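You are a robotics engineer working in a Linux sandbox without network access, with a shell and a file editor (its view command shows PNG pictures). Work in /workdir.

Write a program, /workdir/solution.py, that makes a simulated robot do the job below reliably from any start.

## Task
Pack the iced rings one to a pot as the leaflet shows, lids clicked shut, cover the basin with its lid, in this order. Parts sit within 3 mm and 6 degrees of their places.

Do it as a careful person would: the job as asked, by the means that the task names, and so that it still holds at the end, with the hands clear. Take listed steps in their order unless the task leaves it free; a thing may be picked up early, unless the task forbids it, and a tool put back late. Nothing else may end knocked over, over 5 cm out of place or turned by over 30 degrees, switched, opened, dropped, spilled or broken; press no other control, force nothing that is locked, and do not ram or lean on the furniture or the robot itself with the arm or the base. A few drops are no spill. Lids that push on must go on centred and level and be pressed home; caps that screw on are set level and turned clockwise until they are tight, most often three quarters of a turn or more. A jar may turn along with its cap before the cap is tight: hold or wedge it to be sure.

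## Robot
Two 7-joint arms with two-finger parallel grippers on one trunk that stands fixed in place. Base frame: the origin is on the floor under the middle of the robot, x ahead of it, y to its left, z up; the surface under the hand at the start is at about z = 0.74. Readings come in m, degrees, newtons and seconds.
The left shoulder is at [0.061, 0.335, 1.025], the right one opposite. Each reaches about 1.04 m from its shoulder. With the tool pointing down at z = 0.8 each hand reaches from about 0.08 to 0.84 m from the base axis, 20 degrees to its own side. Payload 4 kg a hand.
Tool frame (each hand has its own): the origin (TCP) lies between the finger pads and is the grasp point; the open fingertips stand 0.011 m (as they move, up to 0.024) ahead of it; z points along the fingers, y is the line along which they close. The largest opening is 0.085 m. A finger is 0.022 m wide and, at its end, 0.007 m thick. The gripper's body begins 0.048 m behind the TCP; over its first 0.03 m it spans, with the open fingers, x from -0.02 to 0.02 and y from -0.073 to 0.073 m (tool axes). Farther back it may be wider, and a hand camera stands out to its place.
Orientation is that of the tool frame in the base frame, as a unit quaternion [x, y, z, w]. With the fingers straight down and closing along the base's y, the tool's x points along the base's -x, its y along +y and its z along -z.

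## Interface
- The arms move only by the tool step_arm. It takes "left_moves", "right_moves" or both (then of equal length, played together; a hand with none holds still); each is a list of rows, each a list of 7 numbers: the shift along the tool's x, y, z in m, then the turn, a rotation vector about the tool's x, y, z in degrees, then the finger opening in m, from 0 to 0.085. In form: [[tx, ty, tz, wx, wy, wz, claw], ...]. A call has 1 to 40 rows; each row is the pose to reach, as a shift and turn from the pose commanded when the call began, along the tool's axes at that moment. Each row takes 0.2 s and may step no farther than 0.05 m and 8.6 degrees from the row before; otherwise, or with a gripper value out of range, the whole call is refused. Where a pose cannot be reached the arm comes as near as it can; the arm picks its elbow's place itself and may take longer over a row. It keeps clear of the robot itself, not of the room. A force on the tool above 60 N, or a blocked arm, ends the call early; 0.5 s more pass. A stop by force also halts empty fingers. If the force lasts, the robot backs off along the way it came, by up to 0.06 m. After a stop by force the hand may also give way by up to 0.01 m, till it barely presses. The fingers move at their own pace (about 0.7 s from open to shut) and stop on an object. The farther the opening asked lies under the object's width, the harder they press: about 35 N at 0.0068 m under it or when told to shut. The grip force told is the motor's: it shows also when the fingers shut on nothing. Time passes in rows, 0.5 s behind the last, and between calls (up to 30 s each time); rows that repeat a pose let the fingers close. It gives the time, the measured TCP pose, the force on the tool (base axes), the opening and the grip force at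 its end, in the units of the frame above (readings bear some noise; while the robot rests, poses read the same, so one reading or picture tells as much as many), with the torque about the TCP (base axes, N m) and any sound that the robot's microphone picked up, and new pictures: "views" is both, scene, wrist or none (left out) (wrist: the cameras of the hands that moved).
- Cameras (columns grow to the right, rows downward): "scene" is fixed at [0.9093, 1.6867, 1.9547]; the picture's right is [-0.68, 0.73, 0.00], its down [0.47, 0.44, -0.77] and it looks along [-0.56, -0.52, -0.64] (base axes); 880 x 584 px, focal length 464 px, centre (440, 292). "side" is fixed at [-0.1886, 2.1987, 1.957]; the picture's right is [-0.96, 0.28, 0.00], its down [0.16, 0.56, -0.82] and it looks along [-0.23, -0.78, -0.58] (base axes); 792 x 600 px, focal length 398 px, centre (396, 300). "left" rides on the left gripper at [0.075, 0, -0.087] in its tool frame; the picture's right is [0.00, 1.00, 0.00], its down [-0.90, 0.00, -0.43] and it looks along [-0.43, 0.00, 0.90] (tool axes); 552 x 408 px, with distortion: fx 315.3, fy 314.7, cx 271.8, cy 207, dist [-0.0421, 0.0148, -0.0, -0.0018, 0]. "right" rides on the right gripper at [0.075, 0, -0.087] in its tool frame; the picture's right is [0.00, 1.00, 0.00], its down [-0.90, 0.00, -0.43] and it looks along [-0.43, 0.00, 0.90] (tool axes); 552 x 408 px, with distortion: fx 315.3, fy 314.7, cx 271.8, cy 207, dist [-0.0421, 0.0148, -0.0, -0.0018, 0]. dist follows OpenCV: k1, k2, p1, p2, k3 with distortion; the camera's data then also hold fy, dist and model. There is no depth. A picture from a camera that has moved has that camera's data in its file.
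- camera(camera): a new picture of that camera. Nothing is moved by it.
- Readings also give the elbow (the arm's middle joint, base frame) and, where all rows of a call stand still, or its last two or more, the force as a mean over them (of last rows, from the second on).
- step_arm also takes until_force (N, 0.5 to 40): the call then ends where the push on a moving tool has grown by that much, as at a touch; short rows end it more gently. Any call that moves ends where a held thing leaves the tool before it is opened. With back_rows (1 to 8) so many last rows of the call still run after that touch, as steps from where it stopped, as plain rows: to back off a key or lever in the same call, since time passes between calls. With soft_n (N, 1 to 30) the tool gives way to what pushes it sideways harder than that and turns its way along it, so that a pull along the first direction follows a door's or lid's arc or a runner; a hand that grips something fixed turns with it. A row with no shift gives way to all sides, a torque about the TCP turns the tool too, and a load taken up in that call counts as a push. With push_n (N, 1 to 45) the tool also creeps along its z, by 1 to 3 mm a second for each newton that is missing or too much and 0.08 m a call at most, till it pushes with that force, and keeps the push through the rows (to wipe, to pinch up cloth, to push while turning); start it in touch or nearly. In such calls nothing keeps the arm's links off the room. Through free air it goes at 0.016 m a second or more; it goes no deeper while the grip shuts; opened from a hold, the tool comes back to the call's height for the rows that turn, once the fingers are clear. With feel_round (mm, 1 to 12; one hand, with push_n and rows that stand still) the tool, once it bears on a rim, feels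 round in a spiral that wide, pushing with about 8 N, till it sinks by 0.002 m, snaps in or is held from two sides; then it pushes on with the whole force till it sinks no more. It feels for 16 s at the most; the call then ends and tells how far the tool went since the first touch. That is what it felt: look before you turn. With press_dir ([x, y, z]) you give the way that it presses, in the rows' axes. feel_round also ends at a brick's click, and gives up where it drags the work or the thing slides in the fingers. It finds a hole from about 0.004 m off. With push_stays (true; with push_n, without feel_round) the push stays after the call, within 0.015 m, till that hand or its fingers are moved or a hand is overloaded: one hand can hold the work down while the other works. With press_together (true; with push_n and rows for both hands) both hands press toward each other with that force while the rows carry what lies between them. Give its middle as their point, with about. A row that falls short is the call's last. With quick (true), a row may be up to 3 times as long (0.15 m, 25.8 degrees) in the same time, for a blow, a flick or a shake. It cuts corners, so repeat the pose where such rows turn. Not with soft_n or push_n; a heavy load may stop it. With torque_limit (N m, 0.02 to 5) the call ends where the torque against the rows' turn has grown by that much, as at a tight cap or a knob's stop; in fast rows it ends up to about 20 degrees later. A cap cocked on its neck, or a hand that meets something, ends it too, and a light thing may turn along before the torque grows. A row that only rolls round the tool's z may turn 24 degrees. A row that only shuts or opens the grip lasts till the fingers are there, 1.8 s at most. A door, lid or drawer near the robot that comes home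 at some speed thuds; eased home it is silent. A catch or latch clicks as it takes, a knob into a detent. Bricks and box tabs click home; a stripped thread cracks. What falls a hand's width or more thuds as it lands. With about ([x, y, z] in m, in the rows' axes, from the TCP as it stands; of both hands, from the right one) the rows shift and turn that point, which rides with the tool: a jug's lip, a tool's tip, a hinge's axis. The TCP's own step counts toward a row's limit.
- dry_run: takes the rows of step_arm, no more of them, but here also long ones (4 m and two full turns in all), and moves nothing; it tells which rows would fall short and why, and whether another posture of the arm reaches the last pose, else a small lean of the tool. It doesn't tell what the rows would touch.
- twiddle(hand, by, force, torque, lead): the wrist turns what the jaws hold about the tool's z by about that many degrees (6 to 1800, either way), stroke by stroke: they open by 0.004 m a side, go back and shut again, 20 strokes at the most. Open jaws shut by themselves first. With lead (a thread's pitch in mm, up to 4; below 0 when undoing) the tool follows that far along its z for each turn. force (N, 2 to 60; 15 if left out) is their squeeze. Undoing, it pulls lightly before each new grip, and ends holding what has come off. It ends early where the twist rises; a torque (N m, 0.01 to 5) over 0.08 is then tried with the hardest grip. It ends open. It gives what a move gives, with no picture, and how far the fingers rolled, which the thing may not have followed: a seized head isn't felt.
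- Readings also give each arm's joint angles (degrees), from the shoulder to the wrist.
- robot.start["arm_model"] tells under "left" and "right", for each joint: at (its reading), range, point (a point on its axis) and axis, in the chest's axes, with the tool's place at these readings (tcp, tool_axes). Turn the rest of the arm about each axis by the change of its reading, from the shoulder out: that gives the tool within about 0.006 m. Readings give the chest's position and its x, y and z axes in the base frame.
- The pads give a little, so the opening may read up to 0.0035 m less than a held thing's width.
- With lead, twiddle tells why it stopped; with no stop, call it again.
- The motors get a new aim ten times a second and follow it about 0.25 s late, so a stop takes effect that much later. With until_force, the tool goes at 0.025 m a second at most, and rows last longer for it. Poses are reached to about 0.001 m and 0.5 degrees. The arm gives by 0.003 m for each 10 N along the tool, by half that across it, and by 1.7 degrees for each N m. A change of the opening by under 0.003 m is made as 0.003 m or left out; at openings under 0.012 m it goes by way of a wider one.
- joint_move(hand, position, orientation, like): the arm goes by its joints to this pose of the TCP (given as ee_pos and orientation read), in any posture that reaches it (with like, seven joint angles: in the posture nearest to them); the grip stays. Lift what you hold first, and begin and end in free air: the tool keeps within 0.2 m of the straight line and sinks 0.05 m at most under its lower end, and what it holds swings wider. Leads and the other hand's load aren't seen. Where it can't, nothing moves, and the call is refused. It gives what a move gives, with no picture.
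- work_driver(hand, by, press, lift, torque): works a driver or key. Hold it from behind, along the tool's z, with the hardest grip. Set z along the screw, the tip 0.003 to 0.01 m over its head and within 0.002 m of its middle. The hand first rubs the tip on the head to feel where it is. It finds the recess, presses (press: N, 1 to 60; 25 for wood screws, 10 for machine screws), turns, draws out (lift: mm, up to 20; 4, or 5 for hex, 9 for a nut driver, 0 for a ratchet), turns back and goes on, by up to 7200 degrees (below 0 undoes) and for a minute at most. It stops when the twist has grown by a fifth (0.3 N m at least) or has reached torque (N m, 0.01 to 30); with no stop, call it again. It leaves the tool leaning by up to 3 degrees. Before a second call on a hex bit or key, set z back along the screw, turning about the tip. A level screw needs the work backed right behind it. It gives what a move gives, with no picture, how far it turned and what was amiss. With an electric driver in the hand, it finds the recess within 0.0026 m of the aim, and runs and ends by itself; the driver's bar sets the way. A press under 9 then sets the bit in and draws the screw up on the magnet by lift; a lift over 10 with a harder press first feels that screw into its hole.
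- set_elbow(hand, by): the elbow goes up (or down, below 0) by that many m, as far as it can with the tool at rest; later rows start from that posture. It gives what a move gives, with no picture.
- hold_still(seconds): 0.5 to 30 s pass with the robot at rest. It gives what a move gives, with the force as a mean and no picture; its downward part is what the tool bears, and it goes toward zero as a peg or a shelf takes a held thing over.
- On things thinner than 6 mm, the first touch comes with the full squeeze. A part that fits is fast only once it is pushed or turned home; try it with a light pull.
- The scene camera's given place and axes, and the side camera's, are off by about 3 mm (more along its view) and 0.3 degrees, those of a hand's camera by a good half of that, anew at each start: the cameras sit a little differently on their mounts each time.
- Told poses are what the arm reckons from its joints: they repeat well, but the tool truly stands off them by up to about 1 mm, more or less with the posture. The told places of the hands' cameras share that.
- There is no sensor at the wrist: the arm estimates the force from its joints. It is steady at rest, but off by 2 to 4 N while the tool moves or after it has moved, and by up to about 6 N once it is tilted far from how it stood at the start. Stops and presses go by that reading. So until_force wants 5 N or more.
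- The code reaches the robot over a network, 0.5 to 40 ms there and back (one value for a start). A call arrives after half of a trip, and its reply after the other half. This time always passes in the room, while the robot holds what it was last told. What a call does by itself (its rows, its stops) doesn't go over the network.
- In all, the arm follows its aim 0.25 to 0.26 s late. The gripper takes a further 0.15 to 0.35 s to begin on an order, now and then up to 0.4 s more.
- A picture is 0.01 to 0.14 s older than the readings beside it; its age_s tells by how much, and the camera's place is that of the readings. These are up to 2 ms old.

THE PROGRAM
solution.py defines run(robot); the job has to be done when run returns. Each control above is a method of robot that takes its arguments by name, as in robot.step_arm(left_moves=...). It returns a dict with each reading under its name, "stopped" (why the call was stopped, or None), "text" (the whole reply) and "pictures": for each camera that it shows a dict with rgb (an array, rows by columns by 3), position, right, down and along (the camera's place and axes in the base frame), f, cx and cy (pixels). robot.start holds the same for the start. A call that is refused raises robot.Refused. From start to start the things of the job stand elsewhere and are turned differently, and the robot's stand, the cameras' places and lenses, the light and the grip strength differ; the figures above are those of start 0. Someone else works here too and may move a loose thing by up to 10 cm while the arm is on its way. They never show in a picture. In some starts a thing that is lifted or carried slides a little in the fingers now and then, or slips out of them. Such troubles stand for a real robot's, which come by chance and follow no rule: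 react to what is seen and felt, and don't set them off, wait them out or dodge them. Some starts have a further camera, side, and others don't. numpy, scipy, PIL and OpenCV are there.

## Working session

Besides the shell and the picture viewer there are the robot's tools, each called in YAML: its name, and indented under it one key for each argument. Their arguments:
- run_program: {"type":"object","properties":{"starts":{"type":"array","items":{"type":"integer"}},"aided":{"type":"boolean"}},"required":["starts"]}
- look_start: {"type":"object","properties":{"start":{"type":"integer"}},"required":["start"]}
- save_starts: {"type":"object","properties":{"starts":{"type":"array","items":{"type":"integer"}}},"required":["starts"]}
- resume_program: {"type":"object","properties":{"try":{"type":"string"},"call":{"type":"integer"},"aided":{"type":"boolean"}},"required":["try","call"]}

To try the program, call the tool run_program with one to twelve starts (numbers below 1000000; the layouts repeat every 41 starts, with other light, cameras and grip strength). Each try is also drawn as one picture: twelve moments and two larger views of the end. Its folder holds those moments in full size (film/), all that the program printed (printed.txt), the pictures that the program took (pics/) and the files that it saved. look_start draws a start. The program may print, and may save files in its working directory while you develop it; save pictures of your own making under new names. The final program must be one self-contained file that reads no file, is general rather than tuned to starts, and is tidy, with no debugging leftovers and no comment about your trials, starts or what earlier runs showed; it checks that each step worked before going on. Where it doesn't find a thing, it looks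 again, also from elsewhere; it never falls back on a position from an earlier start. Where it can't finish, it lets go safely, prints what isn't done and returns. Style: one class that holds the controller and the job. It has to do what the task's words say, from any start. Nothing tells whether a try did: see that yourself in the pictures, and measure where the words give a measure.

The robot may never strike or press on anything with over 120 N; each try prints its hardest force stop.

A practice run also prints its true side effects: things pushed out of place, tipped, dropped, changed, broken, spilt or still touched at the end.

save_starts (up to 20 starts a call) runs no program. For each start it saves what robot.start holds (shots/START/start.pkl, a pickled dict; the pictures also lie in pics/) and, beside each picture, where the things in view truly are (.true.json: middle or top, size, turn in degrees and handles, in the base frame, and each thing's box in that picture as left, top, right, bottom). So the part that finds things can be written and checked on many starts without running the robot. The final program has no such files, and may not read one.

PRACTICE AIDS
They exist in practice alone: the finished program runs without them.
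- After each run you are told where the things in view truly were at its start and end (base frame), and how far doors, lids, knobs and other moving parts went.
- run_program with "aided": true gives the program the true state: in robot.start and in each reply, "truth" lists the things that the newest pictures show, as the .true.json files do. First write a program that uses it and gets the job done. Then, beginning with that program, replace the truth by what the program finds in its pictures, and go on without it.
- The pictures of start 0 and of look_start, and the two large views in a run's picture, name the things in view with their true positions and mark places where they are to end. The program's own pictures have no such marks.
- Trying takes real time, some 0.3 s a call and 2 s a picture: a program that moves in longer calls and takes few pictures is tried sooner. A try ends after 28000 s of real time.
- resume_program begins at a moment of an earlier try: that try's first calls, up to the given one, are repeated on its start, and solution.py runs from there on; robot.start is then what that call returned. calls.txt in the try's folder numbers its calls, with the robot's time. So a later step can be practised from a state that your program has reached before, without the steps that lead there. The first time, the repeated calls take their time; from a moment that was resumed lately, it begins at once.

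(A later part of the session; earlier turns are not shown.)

run_program:
  starts: [101,112,113,114,115,116,117,118,119,120,121,123]
  aided: true

```text
start 101: the program ran to its end; ended at 1233 s after 422 calls; force stops 0; side effects: none; picture: runs/041_start101/film.png
truly, at the start (base frame, m): filling board middle [0.726, -0.058, 0.748], turned -90.0 degrees; biscuit pot middle [0.481, -0.286, 0.756], turned -92.0 degrees; iced ring middle [0.715, 0.297, 0.75], turned -87.0 degrees; biscuit pot middle [0.479, -0.372, 0.756], turned -92.0 degrees; iced ring middle [0.608, 0.351, 0.75], turned -37.0 degrees; biscuit pot middle [0.461, -0.472, 0.756], turned -42.0 degrees; iced ring middle [0.663, 0.294, 0.75], turned 13.0 degrees; biscuit pot middle [0.56, -0.288, 0.756], turned -92.0 degrees; iced ring middle [0.764, 0.359, 0.75], turned 63.0 degrees; biscuit pot middle [0.558, -0.374, 0.756], turned -92.0 degrees; iced ring middle [0.611, 0.291, 0.75], turned 113.0 degrees; biscuit pot middle [0.555, -0.46, 0.756], turned -92.0 degrees; iced ring middle [0.712, 0.357, 0.75], turned 163.0 degrees; flavour sign middle [0.779, -0.381, 0.774], turned -92.0 degrees; pot lid middle [0.639, -0.29, 0.752], turned -92.0 degrees; pot lid middle [0.637, -0.376, 0.752], turned -92.0 degrees
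truly, at the end (base frame, m): filling board middle [0.726, -0.058, 0.748], turned -90.0 degrees; biscuit pot middle [0.676, -0.058, 0.759], turned -111.0 degrees; iced ring middle [0.676, -0.057, 0.758], turned -72.0 degrees; biscuit pot middle [0.675, -0.137, 0.759], turned -104.0 degrees; iced ring middle [0.754, -0.058, 0.758], turned -90.0 degrees; biscuit pot middle [0.676, 0.022, 0.759], turned -1.0 degrees; iced ring middle [0.676, 0.022, 0.758], turned 46.0 degrees; biscuit pot middle [0.755, -0.139, 0.759], turned -83.0 degrees; iced ring middle [0.755, -0.138, 0.758], turned 3.0 degrees; biscuit pot middle [0.756, -0.057, 0.759], turned -75.0 degrees; iced ring middle [0.756, 0.02, 0.758], turned 120.0 degrees; biscuit pot middle [0.756, 0.021, 0.759], turned -52.0 degrees; iced ring middle [0.676, -0.138, 0.758], turned 65.0 degrees; flavour sign middle [0.804, -0.058, 0.777], turned -90.0 degrees; pot lid middle [0.675, -0.137, 0.775], turned -113.0 degrees; pot lid middle [0.756, -0.057, 0.775], turned -50.0 degrees
set pot 4: the pot is not where it was
The job is done.

start 112: the program ran to its end; ended at 4352 s after 1069 calls; force stops 0; side effects: none; picture: runs/041_start112/film.png
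truly, at the start (base frame, m): filling board middle [0.617, 0.075, 0.748], turned -89.0 degrees; biscuit pot middle [0.384, -0.153, 0.756], turned -91.0 degrees; iced ring middle [0.567, 0.44, 0.75], turned 1.0 degrees; biscuit pot middle [0.382, -0.239, 0.756], turned -91.0 degrees; iced ring middle [0.508, 0.336, 0.75], turned 51.0 degrees; biscuit pot middle [0.381, -0.325, 0.756], turned -91.0 degrees; iced ring middle [0.568, 0.388, 0.75], turned 101.0 degrees; biscuit pot middle [0.463, -0.154, 0.756], turned -91.0 degrees; iced ring middle [0.506, 0.491, 0.75], turned 151.0 degrees; biscuit pot middle [0.461, -0.24, 0.756], turned -91.0 degrees; iced ring middle [0.568, 0.336, 0.75], turned -159.0 degrees; biscuit pot middle [0.46, -0.326, 0.756], turned -91.0 degrees; iced ring middle [0.507, 0.439, 0.75], turned -109.0 degrees; flavour sign middle [0.682, -0.243, 0.774], turned -91.0 degrees; pot lid middle [0.542, -0.155, 0.752], turned -91.0 degrees; pot lid middle [0.54, -0.241, 0.752], turned -91.0 degrees
truly, at the end (base frame, m): filling board middle [0.617, 0.075, 0.748], turned -89.0 degrees; biscuit pot middle [0.565, 0.154, 0.759], turned -79.0 degrees; iced ring middle [0.566, 0.075, 0.758], turned -71.0 degrees; biscuit pot middle [0.567, 0.075, 0.759], turned 1.0 degrees; iced ring middle [0.649, 0.077, 0.758], turned 55.0 degrees; biscuit pot middle [0.568, -0.006, 0.759], turned 10.0 degrees; iced ring middle [0.565, 0.154, 0.758], turned 86.0 degrees; biscuit pot middle [0.645, 0.156, 0.759], turned -50.0 degrees; iced ring middle [0.649, -0.005, 0.758], turned 91.0 degrees; biscuit pot middle [0.648, 0.076, 0.759], turned -47.0 degrees; iced ring middle [0.645, 0.156, 0.758], turned -121.0 degrees; biscuit pot middle [0.649, -0.004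, 0.759], turned -21.0 degrees; iced ring middle [0.568, -0.007, 0.758], turned -135.0 degrees; flavour sign middle [0.677, -0.189, 0.785], turned -91.0 degrees; pot lid middle [0.649, -0.004, 0.775], turned -90.0 degrees; pot lid middle [0.648, 0.076, 0.775], turned -70.0 degrees
shut pot 4: the lid is not where it was
set the sign up: the load has left the fingers
set the sign up: the sign is not to be seen
set the sign up: the sign is not to be seen
set the sign up: the sign is not to be seen
set the sign up: the sign is not to be seen
set the sign up: the sign is not to be seen
set the sign up: the sign is not to be seen
set the sign up: the sign is not to be seen
set the sign up: the sign is not to be seen
Not done: set the sign up, cover the basin.

start 113: the program ran to its end; ended at 1241 s after 433 calls; force stops 0; side effects: none; picture: runs/041_start113/film.png
truly, at the start (base frame, m): filling board middle [0.771, 0.054, 0.748], turned -93.0 degrees; biscuit pot middle [0.536, -0.201, 0.756], turned -96.0 degrees; iced ring middle [0.701, 0.4, 0.75], turned -48.0 degrees; biscuit pot middle [0.528, -0.287, 0.756], turned -96.0 degrees; iced ring middle [0.584, 0.376, 0.75], turned 2.0 degrees; biscuit pot middle [0.519, -0.372, 0.756], turned -96.0 degrees; iced ring middle [0.662, 0.365, 0.75], turned 52.0 degrees; biscuit pot middle [0.615, -0.209, 0.756], turned -96.0 degrees; iced ring middle [0.701, 0.479, 0.75], turned 102.0 degrees; biscuit pot middle [0.606, -0.294, 0.756], turned -96.0 degrees; iced ring middle [0.623, 0.331, 0.75], turned 152.0 degrees; biscuit pot middle [0.598, -0.38, 0.756], turned -96.0 degrees; iced ring middle [0.662, 0.445, 0.75], turned -158.0 degrees; flavour sign middle [0.826, -0.316, 0.774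], turned -96.0 degrees; pot lid middle [0.693, -0.217, 0.752], turned -96.0 degrees; pot lid middle [0.685, -0.302, 0.752], turned -96.0 degrees
truly, at the end (base frame, m): filling board middle [0.771, 0.054, 0.748], turned -93.0 degrees; biscuit pot middle [0.724, 0.137, 0.759], turned -79.0 degrees; iced ring middle [0.72, 0.056, 0.758], turned -67.0 degrees; biscuit pot middle [0.801, 0.054, 0.759], turned -79.0 degrees; iced ring middle [0.8, 0.054, 0.758], turned -81.0 degrees; biscuit pot middle [0.716, -0.023, 0.759], turned -75.0 degrees; iced ring middle [0.723, 0.138, 0.758], turned 50.0 degrees; biscuit pot middle [0.804, 0.134, 0.759], turned -78.0 degrees; iced ring middle [0.797, -0.026, 0.758], turned 10.0 degrees; biscuit pot middle [0.797, -0.027, 0.759], turned -68.0 degrees; iced ring middle [0.804, 0.135, 0.758], turned 126.0 degrees; biscuit pot middle [0.721, 0.056, 0.759], turned -58.0 degrees; iced ring middle [0.716, -0.022, 0.758], turned -151.0 degrees; flavour sign middle [0.849, 0.051, 0.777], turned -93.0 degrees; pot lid middle [0.801, 0.054, 0.775], turned -78.0 degrees; pot lid middle [0.797, -0.026, 0.775], turned -69.0 degrees
set pot 5: the pot is not where it was
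The job is done.

start 114: the program ran to its end; ended at 4929 s after 1214 calls; force stops 0; side effects: none; picture: runs/041_start114/film.png
truly, at the start (base frame, m): filling board middle [0.665, 0.041, 0.748], turned -91.0 degrees; biscuit pot middle [0.397, -0.216, 0.756], turned 130.0 degrees; iced ring middle [0.652, 0.392, 0.75], turned -87.0 degrees; biscuit pot middle [0.412, -0.316, 0.756], turned 128.0 degrees; iced ring middle [0.544, 0.446, 0.75], turned -37.0 degrees; biscuit pot middle [0.441, -0.389, 0.756], turned -82.0 degrees; iced ring middle [0.6, 0.389, 0.75], turned 13.0 degrees; biscuit pot middle [0.496, -0.208, 0.756], turned -82.0 degrees; iced ring middle [0.7, 0.455, 0.75], turned 63.0 degrees; biscuit pot middle [0.508, -0.293, 0.756], turned -82.0 degrees; iced ring middle [0.548, 0.386, 0.75], turned 113.0 degrees; biscuit pot middle [0.519, -0.378, 0.756], turned -82.0 degrees; iced ring middle [0.648, 0.452, 0.75], turned 163.0 degrees; flavour sign middle [0.727, -0.263, 0.774], turned -82.0 degrees; pot lid middle [0.574, -0.197, 0.752], turned -82.0 degrees; pot lid middle [0.586, -0.282, 0.752], turned -82.0 degrees
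truly, at the end (base frame, m): filling board middle [0.665, 0.041, 0.748], turned -91.0 degrees; biscuit pot middle [0.616, 0.042, 0.759], turned 169.0 degrees; iced ring middle [0.616, 0.042, 0.758], turned -77.0 degrees; biscuit pot middle [0.613, -0.039, 0.759], turned -174.0 degrees; iced ring middle [0.695, 0.041, 0.758], turned -91.0 degrees; biscuit pot middle [0.617, 0.122, 0.759], turned 17.0 degrees; iced ring middle [0.615, 0.122, 0.758], turned 28.0 degrees; biscuit pot middle [0.694, -0.039, 0.759], turned -34.0 degrees; iced ring middle [0.692, -0.038, 0.758], turned 3.0 degrees; biscuit pot middle [0.696, 0.04, 0.759], turned -83.0 degrees; iced ring middle [0.697, 0.12, 0.758], turned 116.0 degrees; biscuit pot middle [0.697, 0.12, 0.759], turned -33.0 degrees; iced ring middle [0.615, -0.038, 0.758], turned 79.0 degrees; flavour sign middle [0.746, 0.04, 0.777], turned -91.0 degrees; pot lid middle [0.617, 0.122, 0.775], turned -83.0 degrees; pot lid middle [0.696, 0.04, 0.775], turned -63.0 degrees
set pot 2: the pot is not where it was
set the sign up: the sign is not to be seen
set the sign up: the sign is not to be seen
set the sign up: the sign is not to be seen
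set the sign up: the sign is not to be seen
set the sign up: the sign is not to be seen
set the sign up: the sign is not to be seen
set the sign up: the sign is not to be seen
set the sign up: the sign is not to be seen
set the sign up: the sign is not to be seen
Not done: set the sign up, cover the basin.

start 115: the program ran to its end; ended at 1131 s after 383 calls; force stops 0; side effects: none; picture: runs/041_start115/film.png
truly, at the start (base frame, m): filling board middle [0.773, 0.05, 0.748], turned -86.0 degrees; biscuit pot middle [0.531, -0.16, 0.756], turned -89.0 degrees; iced ring middle [0.58, 0.435, 0.75], turned 163.0 degrees; biscuit pot middle [0.533, -0.246, 0.756], turned -89.0 degrees; iced ring middle [0.668, 0.517, 0.75], turned -147.0 degrees; biscuit pot middle [0.518, -0.344, 0.756], turned 176.0 degrees; iced ring middle [0.595, 0.484, 0.75], turned -97.0 degrees; biscuit pot middle [0.612, -0.166, 0.756], turned -71.0 degrees; iced ring middle [0.622, 0.367, 0.75], turned -47.0 degrees; biscuit pot middle [0.612, -0.244, 0.756], turned -89.0 degrees; iced ring middle [0.611, 0.534, 0.75], turned 3.0 degrees; biscuit pot middle [0.614, -0.33, 0.756], turned -89.0 degrees; iced ring middle [0.638, 0.417, 0.75], turned 53.0 degrees; flavour sign middle [0.833, -0.239, 0.774], turned -89.0 degrees; pot lid middle [0.689, -0.156, 0.752], turned -89.0 degrees; pot lid middle [0.691, -0.242, 0.752], turned -89.0 degrees
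truly, at the end (base frame, m): filling board middle [0.773, 0.05, 0.748], turned -86.0 degrees; biscuit pot middle [0.797, 0.133, 0.759], turned -75.0 degrees; biscuit pot middle [0.717, 0.127, 0.759], turned -65.0 degrees; iced ring middle [0.803, 0.053, 0.758], turned 167.0 degrees; biscuit pot middle [0.728, -0.033, 0.759], turned -150.0 degrees; iced ring middle [0.717, 0.127, 0.758], turned -90.0 degrees; biscuit pot middle [0.722, 0.047, 0.759], turned -57.0 degrees; iced ring middle [0.809, -0.027, 0.758], turned 7.0 degrees; biscuit pot middle [0.803, 0.053, 0.759], turned -75.0 degrees; iced ring middle [0.795, 0.133, 0.758], turned -118.0 degrees; biscuit pot middle [0.809, -0.027, 0.759], turned -65.0 degrees; iced ring middle [0.727, -0.034, 0.758], turned 7.0 degrees; flavour sign middle [0.85, 0.055, 0.777], turned -86.0 degrees; pot lid middle [0.803, 0.053, 0.775], turned -85.0 degrees; pot lid middle [0.722, 0.047, 0.775], turned -94.0 degrees; pot lid middle [0.728, -0.033, 0.775], turned 30.0 degrees
The job is done.

start 116: the program ran to its end; ended at 4788 s after 1146 calls; force stops 0; side effects: none; picture: runs/041_start116/film.png
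truly, at the start (base frame, m): filling board middle [0.729, 0.087, 0.748], turned -90.0 degrees; biscuit pot middle [0.479, -0.136, 0.756], turned -94.0 degrees; iced ring middle [0.619, 0.421, 0.75], turned 172.0 degrees; biscuit pot middle [0.474, -0.222, 0.756], turned -94.0 degrees; iced ring middle [0.693, 0.516, 0.75], turned -138.0 degrees; biscuit pot middle [0.468, -0.308, 0.756], turned -94.0 degrees; iced ring middle [0.626, 0.473, 0.75], turned -88.0 degrees; biscuit pot middle [0.558, -0.141, 0.756], turned -94.0 degrees; iced ring middle [0.67, 0.361, 0.75], turned -38.0 degrees; biscuit pot middle [0.553, -0.227, 0.756], turned -94.0 degrees; iced ring middle [0.634, 0.524, 0.75], turned 12.0 degrees; biscuit pot middle [0.547, -0.313, 0.756], turned -94.0 degrees; iced ring middle [0.678, 0.413, 0.75], turned 62.0 degrees; flavour sign middle [0.773, -0.242, 0.774], turned -94.0 degrees; pot lid middle [0.637, -0.147, 0.752], turned -94.0 degrees; pot lid middle [0.631, -0.232, 0.752], turned -94.0 degrees
truly, at the end (base frame, m): filling board middle [0.729, 0.087, 0.748], turned -90.0 degrees; biscuit pot middle [0.678, 0.167, 0.759], turned -82.0 degrees; iced ring middle [0.679, 0.086, 0.758], turned 162.0 degrees; biscuit pot middle [0.679, 0.087, 0.759], turned -83.0 degrees; iced ring middle [0.758, 0.087, 0.758], turned 144.0 degrees; biscuit pot middle [0.68, 0.007, 0.759], turned -21.0 degrees; iced ring middle [0.678, 0.167, 0.758], turned -93.0 degrees; biscuit pot middle [0.758, 0.168, 0.759], turned -73.0 degrees; iced ring middle [0.758, 0.006, 0.758], turned 2.0 degrees; biscuit pot middle [0.758, 0.086, 0.759], turned -73.0 degrees; biscuit pot middle [0.76, 0.006, 0.759], turned -64.0 degrees; iced ring middle [0.681, 0.008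, 0.758], turned 48.0 degrees; flavour sign middle [0.804, 0.087, 0.777], turned -90.0 degrees; pot lid middle [0.76, 0.006, 0.775], turned -94.0 degrees; pot lid middle [0.758, 0.168, 0.775], turned -63.0 degrees; pot lid middle [0.678, 0.167, 0.775], turned -83.0 degrees
set the sign up: the sign is not to be seen
set the sign up: the sign is not to be seen
set the sign up: the sign is not to be seen
set the sign up: the sign is not to be seen
set the sign up: the sign is not to be seen
set the sign up: the sign is not to be seen
set the sign up: the sign is not to be seen
set the sign up: the sign is not to be seen
set the sign up: the sign is not to be seen
Not done: set the sign up, cover the basin.

start 117: the program ran to its end; ended at 1167 s after 408 calls; force stops 0; side effects: none; picture: runs/041_start117/film.png
truly, at the start (base frame, m): filling board middle [0.723, 0.039, 0.748], turned -93.0 degrees; biscuit pot middle [0.485, -0.182, 0.756], turned -90.0 degrees; iced ring middle [0.668, 0.446, 0.75], turned -8.0 degrees; biscuit pot middle [0.485, -0.268, 0.756], turned -90.0 degrees; iced ring middle [0.593, 0.352, 0.75], turned 42.0 degrees; biscuit pot middle [0.465, -0.375, 0.756], turned -180.0 degrees; iced ring middle [0.66, 0.395, 0.75], turned 92.0 degrees; biscuit pot middle [0.564, -0.182, 0.756], turned -90.0 degrees; iced ring middle [0.616, 0.507, 0.75], turned 142.0 degrees; biscuit pot middle [0.564, -0.268, 0.756], turned -90.0 degrees; iced ring middle [0.652, 0.343, 0.75], turned -168.0 degrees; biscuit pot middle [0.564, -0.354, 0.756], turned -90.0 degrees; iced ring middle [0.608, 0.455, 0.75], turned -118.0 degrees; flavour sign middle [0.785, -0.268, 0.774], turned -90.0 degrees; pot lid middle [0.643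, -0.182, 0.752], turned -90.0 degrees; pot lid middle [0.643, -0.268, 0.752], turned -90.0 degrees
truly, at the end (base frame, m): filling board middle [0.723, 0.039, 0.748], turned -93.0 degrees; biscuit pot middle [0.678, 0.122, 0.759], turned -53.0 degrees; iced ring middle [0.672, 0.041, 0.758], turned -65.0 degrees; biscuit pot middle [0.673, 0.042, 0.759], turned -101.0 degrees; iced ring middle [0.753, 0.037, 0.758], turned 52.0 degrees; biscuit pot middle [0.669, -0.039, 0.759], turned -143.0 degrees; iced ring middle [0.677, 0.121, 0.758], turned 82.0 degrees; biscuit pot middle [0.748, -0.042, 0.759], turned -82.0 degrees; iced ring middle [0.748, -0.043, 0.758], turned 14.0 degrees; biscuit pot middle [0.752, 0.037, 0.759], turned -73.0 degrees; iced ring middle [0.756, 0.119, 0.758], turned -115.0 degrees; biscuit pot middle [0.757, 0.118, 0.759], turned -54.0 degrees; iced ring middle [0.667, -0.037, 0.758], turned -139.0 degrees; flavour sign middle [0.801, 0.035, 0.777], turned -93.0 degrees; pot lid middle [0.748, -0.042, 0.774], turned -83.0 degrees; pot lid middle [0.758, 0.118, 0.775], turned -63.0 degrees
The job is done.

start 118: the program ran to its end; ended at 1174 s after 407 calls; force stops 0; side effects: none; picture: runs/041_start118/film.png
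truly, at the start (base frame, m): filling board middle [0.78, 0.091, 0.748], turned -90.0 degrees; biscuit pot middle [0.514, -0.166, 0.756], turned -83.0 degrees; iced ring middle [0.609, 0.427, 0.75], turned 125.0 degrees; biscuit pot middle [0.524, -0.252, 0.756], turned -83.0 degrees; iced ring middle [0.729, 0.439, 0.75], turned 175.0 degrees; biscuit pot middle [0.512, -0.343, 0.756], turned 82.0 degrees; iced ring middle [0.652, 0.458, 0.75], turned -135.0 degrees; biscuit pot middle [0.592, -0.157, 0.756], turned -83.0 degrees; iced ring middle [0.602, 0.348, 0.75], turned -85.0 degrees; biscuit pot middle [0.603, -0.242, 0.756], turned -83.0 degrees; iced ring middle [0.694, 0.488, 0.75], turned -35.0 degrees; biscuit pot middle [0.603, -0.341, 0.756], turned 129.0 degrees; iced ring middle [0.644, 0.378, 0.75], turned 15.0 degrees; flavour sign middle [0.822, -0.215, 0.774], turned -83.0 degrees; pot lid middle [0.671, -0.147, 0.752], turned -83.0 degrees; pot lid middle [0.681, -0.232, 0.752], turned -83.0 degrees
truly, at the end (base frame, m): filling board middle [0.78, 0.091, 0.748], turned -90.0 degrees; biscuit pot middle [0.81, 0.012, 0.759], turned -83.0 degrees; iced ring middle [0.731, 0.09, 0.758], turned 16.0 degrees; biscuit pot middle [0.811, 0.092, 0.759], turned -62.0 degrees; iced ring middle [0.811, 0.093, 0.758], turned 146.0 degrees; biscuit pot middle [0.731, 0.011, 0.759], turned 133.0 degrees; iced ring middle [0.73, 0.172, 0.758], turned -93.0 degrees; biscuit pot middle [0.731, 0.092, 0.759], turned -73.0 degrees; biscuit pot middle [0.81, 0.172, 0.759], turned -63.0 degrees; iced ring middle [0.81, 0.172, 0.758], turned -106.0 degrees; biscuit pot middle [0.731, 0.172, 0.759], turned 169.0 degrees; flavour sign middle [0.858, 0.091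, 0.777], turned -90.0 degrees; pot lid middle [0.81, 0.012, 0.774], turned -83.0 degrees; pot lid middle [0.81, 0.172, 0.775], turned -64.0 degrees; pot lid middle [0.73, 0.092, 0.775], turned -32.0 degrees; pot lid middle [0.731, 0.172, 0.775], turned -73.0 degrees
The job is done.

start 119: the program ran to its end; ended at 1172 s after 392 calls; force stops 0; side effects: none; picture: runs/041_start119/film.png
truly, at the start (base frame, m): filling board middle [0.623, -0.024, 0.748], turned -91.0 degrees; biscuit pot middle [0.377, -0.261, 0.756], turned -90.0 degrees; iced ring middle [0.565, 0.392, 0.75], turned 19.0 degrees; biscuit pot middle [0.377, -0.347, 0.756], turned -90.0 degrees; iced ring middle [0.542, 0.275, 0.75], turned 69.0 degrees; biscuit pot middle [0.378, -0.433, 0.756], turned -90.0 degrees; iced ring middle [0.582, 0.343, 0.75], turned 119.0 degrees; biscuit pot middle [0.456, -0.261, 0.756], turned -90.0 degrees; iced ring middle [0.492, 0.422, 0.75], turned 169.0 degrees; biscuit pot middle [0.456, -0.347, 0.756], turned -90.0 degrees; iced ring middle [0.599, 0.294, 0.75], turned -141.0 degrees; biscuit pot middle [0.457, -0.433, 0.756], turned -90.0 degrees; iced ring middle [0.509, 0.373, 0.75], turned -91.0 degrees; flavour sign middle [0.677, -0.346, 0.774], turned -90.0 degrees; pot lid middle [0.535, -0.261, 0.752], turned -90.0 degrees; pot lid middle [0.535, -0.347, 0.752], turned -90.0 degrees
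truly, at the end (base frame, m): filling board middle [0.623, -0.024, 0.748], turned -91.0 degrees; biscuit pot middle [0.575, 0.057, 0.759], turned -131.0 degrees; iced ring middle [0.573, -0.023, 0.758], turned 13.0 degrees; biscuit pot middle [0.573, -0.023, 0.759], turned -130.0 degrees; iced ring middle [0.654, -0.024, 0.758], turned 135.0 degrees; biscuit pot middle [0.572, -0.103, 0.759], turned 30.0 degrees; iced ring middle [0.575, 0.057, 0.758], turned 103.0 degrees; biscuit pot middle [0.654, -0.024, 0.759], turned -70.0 degrees; iced ring middle [0.651, -0.104, 0.758], turned 78.0 degrees; biscuit pot middle [0.652, -0.104, 0.759], turned -70.0 degrees; iced ring middle [0.654, 0.056, 0.758], turned -127.0 degrees; biscuit pot middle [0.654, 0.056, 0.759], turned -91.0 degrees; iced ring middle [0.571, -0.103, 0.758], turned -149.0 degrees; flavour sign middle [0.701, -0.024, 0.777], turned -91.0 degrees; pot lid middle [0.652, -0.104, 0.775], turned -91.0 degrees; pot lid middle [0.654, -0.024, 0.775], turned -41.0 degrees
The job is done.

start 120: the program ran to its end; ended at 1156 s after 403 calls; force stops 0; side effects: none; picture: runs/041_start120/film.png
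truly, at the start (base frame, m): filling board middle [0.666, 0.059, 0.748], turned -91.0 degrees; biscuit pot middle [0.429, -0.179, 0.756], turned -86.0 degrees; iced ring middle [0.554, 0.478, 0.75], turned 21.0 degrees; biscuit pot middle [0.436, -0.265, 0.756], turned -86.0 degrees; iced ring middle [0.536, 0.36, 0.75], turned 71.0 degrees; biscuit pot middle [0.442, -0.351, 0.756], turned -86.0 degrees; iced ring middle [0.573, 0.43, 0.75], turned 121.0 degrees; biscuit pot middle [0.504, -0.188, 0.756], turned -155.0 degrees; iced ring middle [0.479, 0.505, 0.75], turned 171.0 degrees; biscuit pot middle [0.514, -0.259, 0.756], turned -86.0 degrees; iced ring middle [0.592, 0.382, 0.75], turned -139.0 degrees; biscuit pot middle [0.52, -0.345, 0.756], turned -86.0 degrees; iced ring middle [0.498, 0.456, 0.75], turned -89.0 degrees; flavour sign middle [0.735, -0.244, 0.774], turned -86.0 degrees; pot lid middle [0.587, -0.168, 0.752], turned -86.0 degrees; pot lid middle [0.593, -0.254, 0.752], turned -86.0 degrees
truly, at the end (base frame, m): filling board middle [0.666, 0.059, 0.748], turned -91.0 degrees; biscuit pot middle [0.617, 0.14, 0.759], turned -26.0 degrees; iced ring middle [0.614, 0.059, 0.758], turned 10.0 degrees; biscuit pot middle [0.615, 0.06, 0.759], turned -106.0 degrees; iced ring middle [0.697, 0.058, 0.758], turned 131.0 degrees; biscuit pot middle [0.614, -0.02, 0.759], turned -26.0 degrees; iced ring middle [0.617, 0.14, 0.758], turned 85.0 degrees; biscuit pot middle [0.697, 0.139, 0.759], turned -136.0 degrees; iced ring middle [0.695, -0.022, 0.758], turned 91.0 degrees; biscuit pot middle [0.696, 0.058, 0.759], turned -76.0 degrees; iced ring middle [0.697, 0.14, 0.758], turned -123.0 degrees; biscuit pot middle [0.695, -0.022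, 0.759], turned -89.0 degrees; iced ring middle [0.613, -0.02, 0.758], turned -136.0 degrees; flavour sign middle [0.743, 0.057, 0.777], turned -91.0 degrees; pot lid middle [0.695, -0.022, 0.774], turned -87.0 degrees; pot lid middle [0.697, 0.139, 0.775], turned -57.0 degrees
set pot 1: the pot is not where it was
shut pot 4: the load has left the fingers
The job is done.

start 121: the program ran to its end; ended at 1171 s after 397 calls; force stops 0; side effects: none; picture: runs/041_start121/film.png
truly, at the start (base frame, m): filling board middle [0.673, -0.02, 0.748], turned -90.0 degrees; biscuit pot middle [0.438, -0.274, 0.756], turned 96.0 degrees; iced ring middle [0.589, 0.346, 0.75], turned -26.0 degrees; biscuit pot middle [0.427, -0.355, 0.756], turned -89.0 degrees; iced ring middle [0.49, 0.278, 0.75], turned 24.0 degrees; biscuit pot middle [0.429, -0.441, 0.756], turned -89.0 degrees; iced ring middle [0.567, 0.299, 0.75], turned 74.0 degrees; biscuit pot middle [0.504, -0.267, 0.756], turned -89.0 degrees; iced ring middle [0.558, 0.419, 0.75], turned 124.0 degrees; biscuit pot middle [0.506, -0.353, 0.756], turned -89.0 degrees; iced ring middle [0.544, 0.252, 0.75], turned 174.0 degrees; biscuit pot middle [0.508, -0.439, 0.756], turned -89.0 degrees; iced ring middle [0.535, 0.372, 0.75], turned -136.0 degrees; flavour sign middle [0.727, -0.349, 0.774], turned -89.0 degrees; pot lid middle [0.583, -0.266, 0.752], turned -89.0 degrees; pot lid middle [0.585, -0.352, 0.752], turned -89.0 degrees
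truly, at the end (base frame, m): filling board middle [0.673, -0.02, 0.748], turned -90.0 degrees; biscuit pot middle [0.624, 0.061, 0.759], turned 175.0 degrees; iced ring middle [0.622, -0.018, 0.758], turned -78.0 degrees; biscuit pot middle [0.623, -0.019, 0.759], turned -63.0 degrees; iced ring middle [0.702, -0.02, 0.758], turned -36.0 degrees; biscuit pot middle [0.623, -0.1, 0.759], turned -80.0 degrees; iced ring middle [0.622, 0.06, 0.758], turned 35.0 degrees; biscuit pot middle [0.703, -0.021, 0.759], turned -48.0 degrees; iced ring middle [0.702, -0.099, 0.758], turned 14.0 degrees; biscuit pot middle [0.703, -0.1, 0.759], turned -89.0 degrees; iced ring middle [0.705, 0.061, 0.758], turned -118.0 degrees; biscuit pot middle [0.704, 0.06, 0.759], turned -39.0 degrees; iced ring middle [0.621, -0.1, 0.758], turned -155.0 degrees; flavour sign middle [0.751, -0.02, 0.777], turned -90.0 degrees; pot lid middle [0.624, 0.061, 0.774], turned -80.0 degrees; pot lid middle [0.704, -0.021, 0.775], turned -59.0 degrees
The job is done.

start 123: the program ran to its end; ended at 1242 s after 433 calls; force stops 0; side effects: none; picture: runs/041_start123/film.png
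truly, at the start (base frame, m): filling board middle [0.67, 0.081, 0.748], turned -92.0 degrees; biscuit pot middle [0.424, -0.135, 0.756], turned -88.0 degrees; iced ring middle [0.552, 0.472, 0.75], turned 143.0 degrees; biscuit pot middle [0.427, -0.221, 0.756], turned -88.0 degrees; iced ring middle [0.663, 0.519, 0.75], turned -167.0 degrees; biscuit pot middle [0.43, -0.307, 0.756], turned -88.0 degrees; iced ring middle [0.584, 0.514, 0.75], turned -117.0 degrees; biscuit pot middle [0.503, -0.132, 0.756], turned -88.0 degrees; iced ring middle [0.569, 0.395, 0.75], turned -67.0 degrees; biscuit pot middle [0.506, -0.218, 0.756], turned -88.0 degrees; iced ring middle [0.615, 0.555, 0.75], turned -17.0 degrees; biscuit pot middle [0.509, -0.304, 0.756], turned -88.0 degrees; iced ring middle [0.6, 0.436, 0.75], turned 33.0 degrees; flavour sign middle [0.727, -0.211, 0.774], turned -88.0 degrees; pot lid middle [0.582, -0.13, 0.752], turned -88.0 degrees; pot lid middle [0.585, -0.216, 0.752], turned -88.0 degrees
truly, at the end (base frame, m): filling board middle [0.67, 0.081, 0.748], turned -92.0 degrees; biscuit pot middle [0.624, 0.164, 0.759], turned -100.0 degrees; iced ring middle [0.619, 0.084, 0.758], turned 23.0 degrees; biscuit pot middle [0.621, 0.084, 0.759], turned -41.0 degrees; iced ring middle [0.701, 0.081, 0.758], turned 144.0 degrees; biscuit pot middle [0.617, 0.004, 0.759], turned -59.0 degrees; iced ring middle [0.624, 0.164, 0.758], turned -98.0 degrees; biscuit pot middle [0.704, 0.16, 0.759], turned -71.0 degrees; iced ring middle [0.697, 0.0, 0.758], turned -133.0 degrees; biscuit pot middle [0.701, 0.081, 0.759], turned -72.0 degrees; iced ring middle [0.703, 0.16, 0.758], turned -112.0 degrees; biscuit pot middle [0.697, 0.0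, 0.759], turned -81.0 degrees; iced ring middle [0.616, 0.003, 0.758], turned 4.0 degrees; flavour sign middle [0.748, 0.078, 0.777], turned -92.0 degrees; pot lid middle [0.697, 0.0, 0.774], turned -93.0 degrees; pot lid middle [0.701, 0.081, 0.774], turned -61.0 degrees
The job is done.
```

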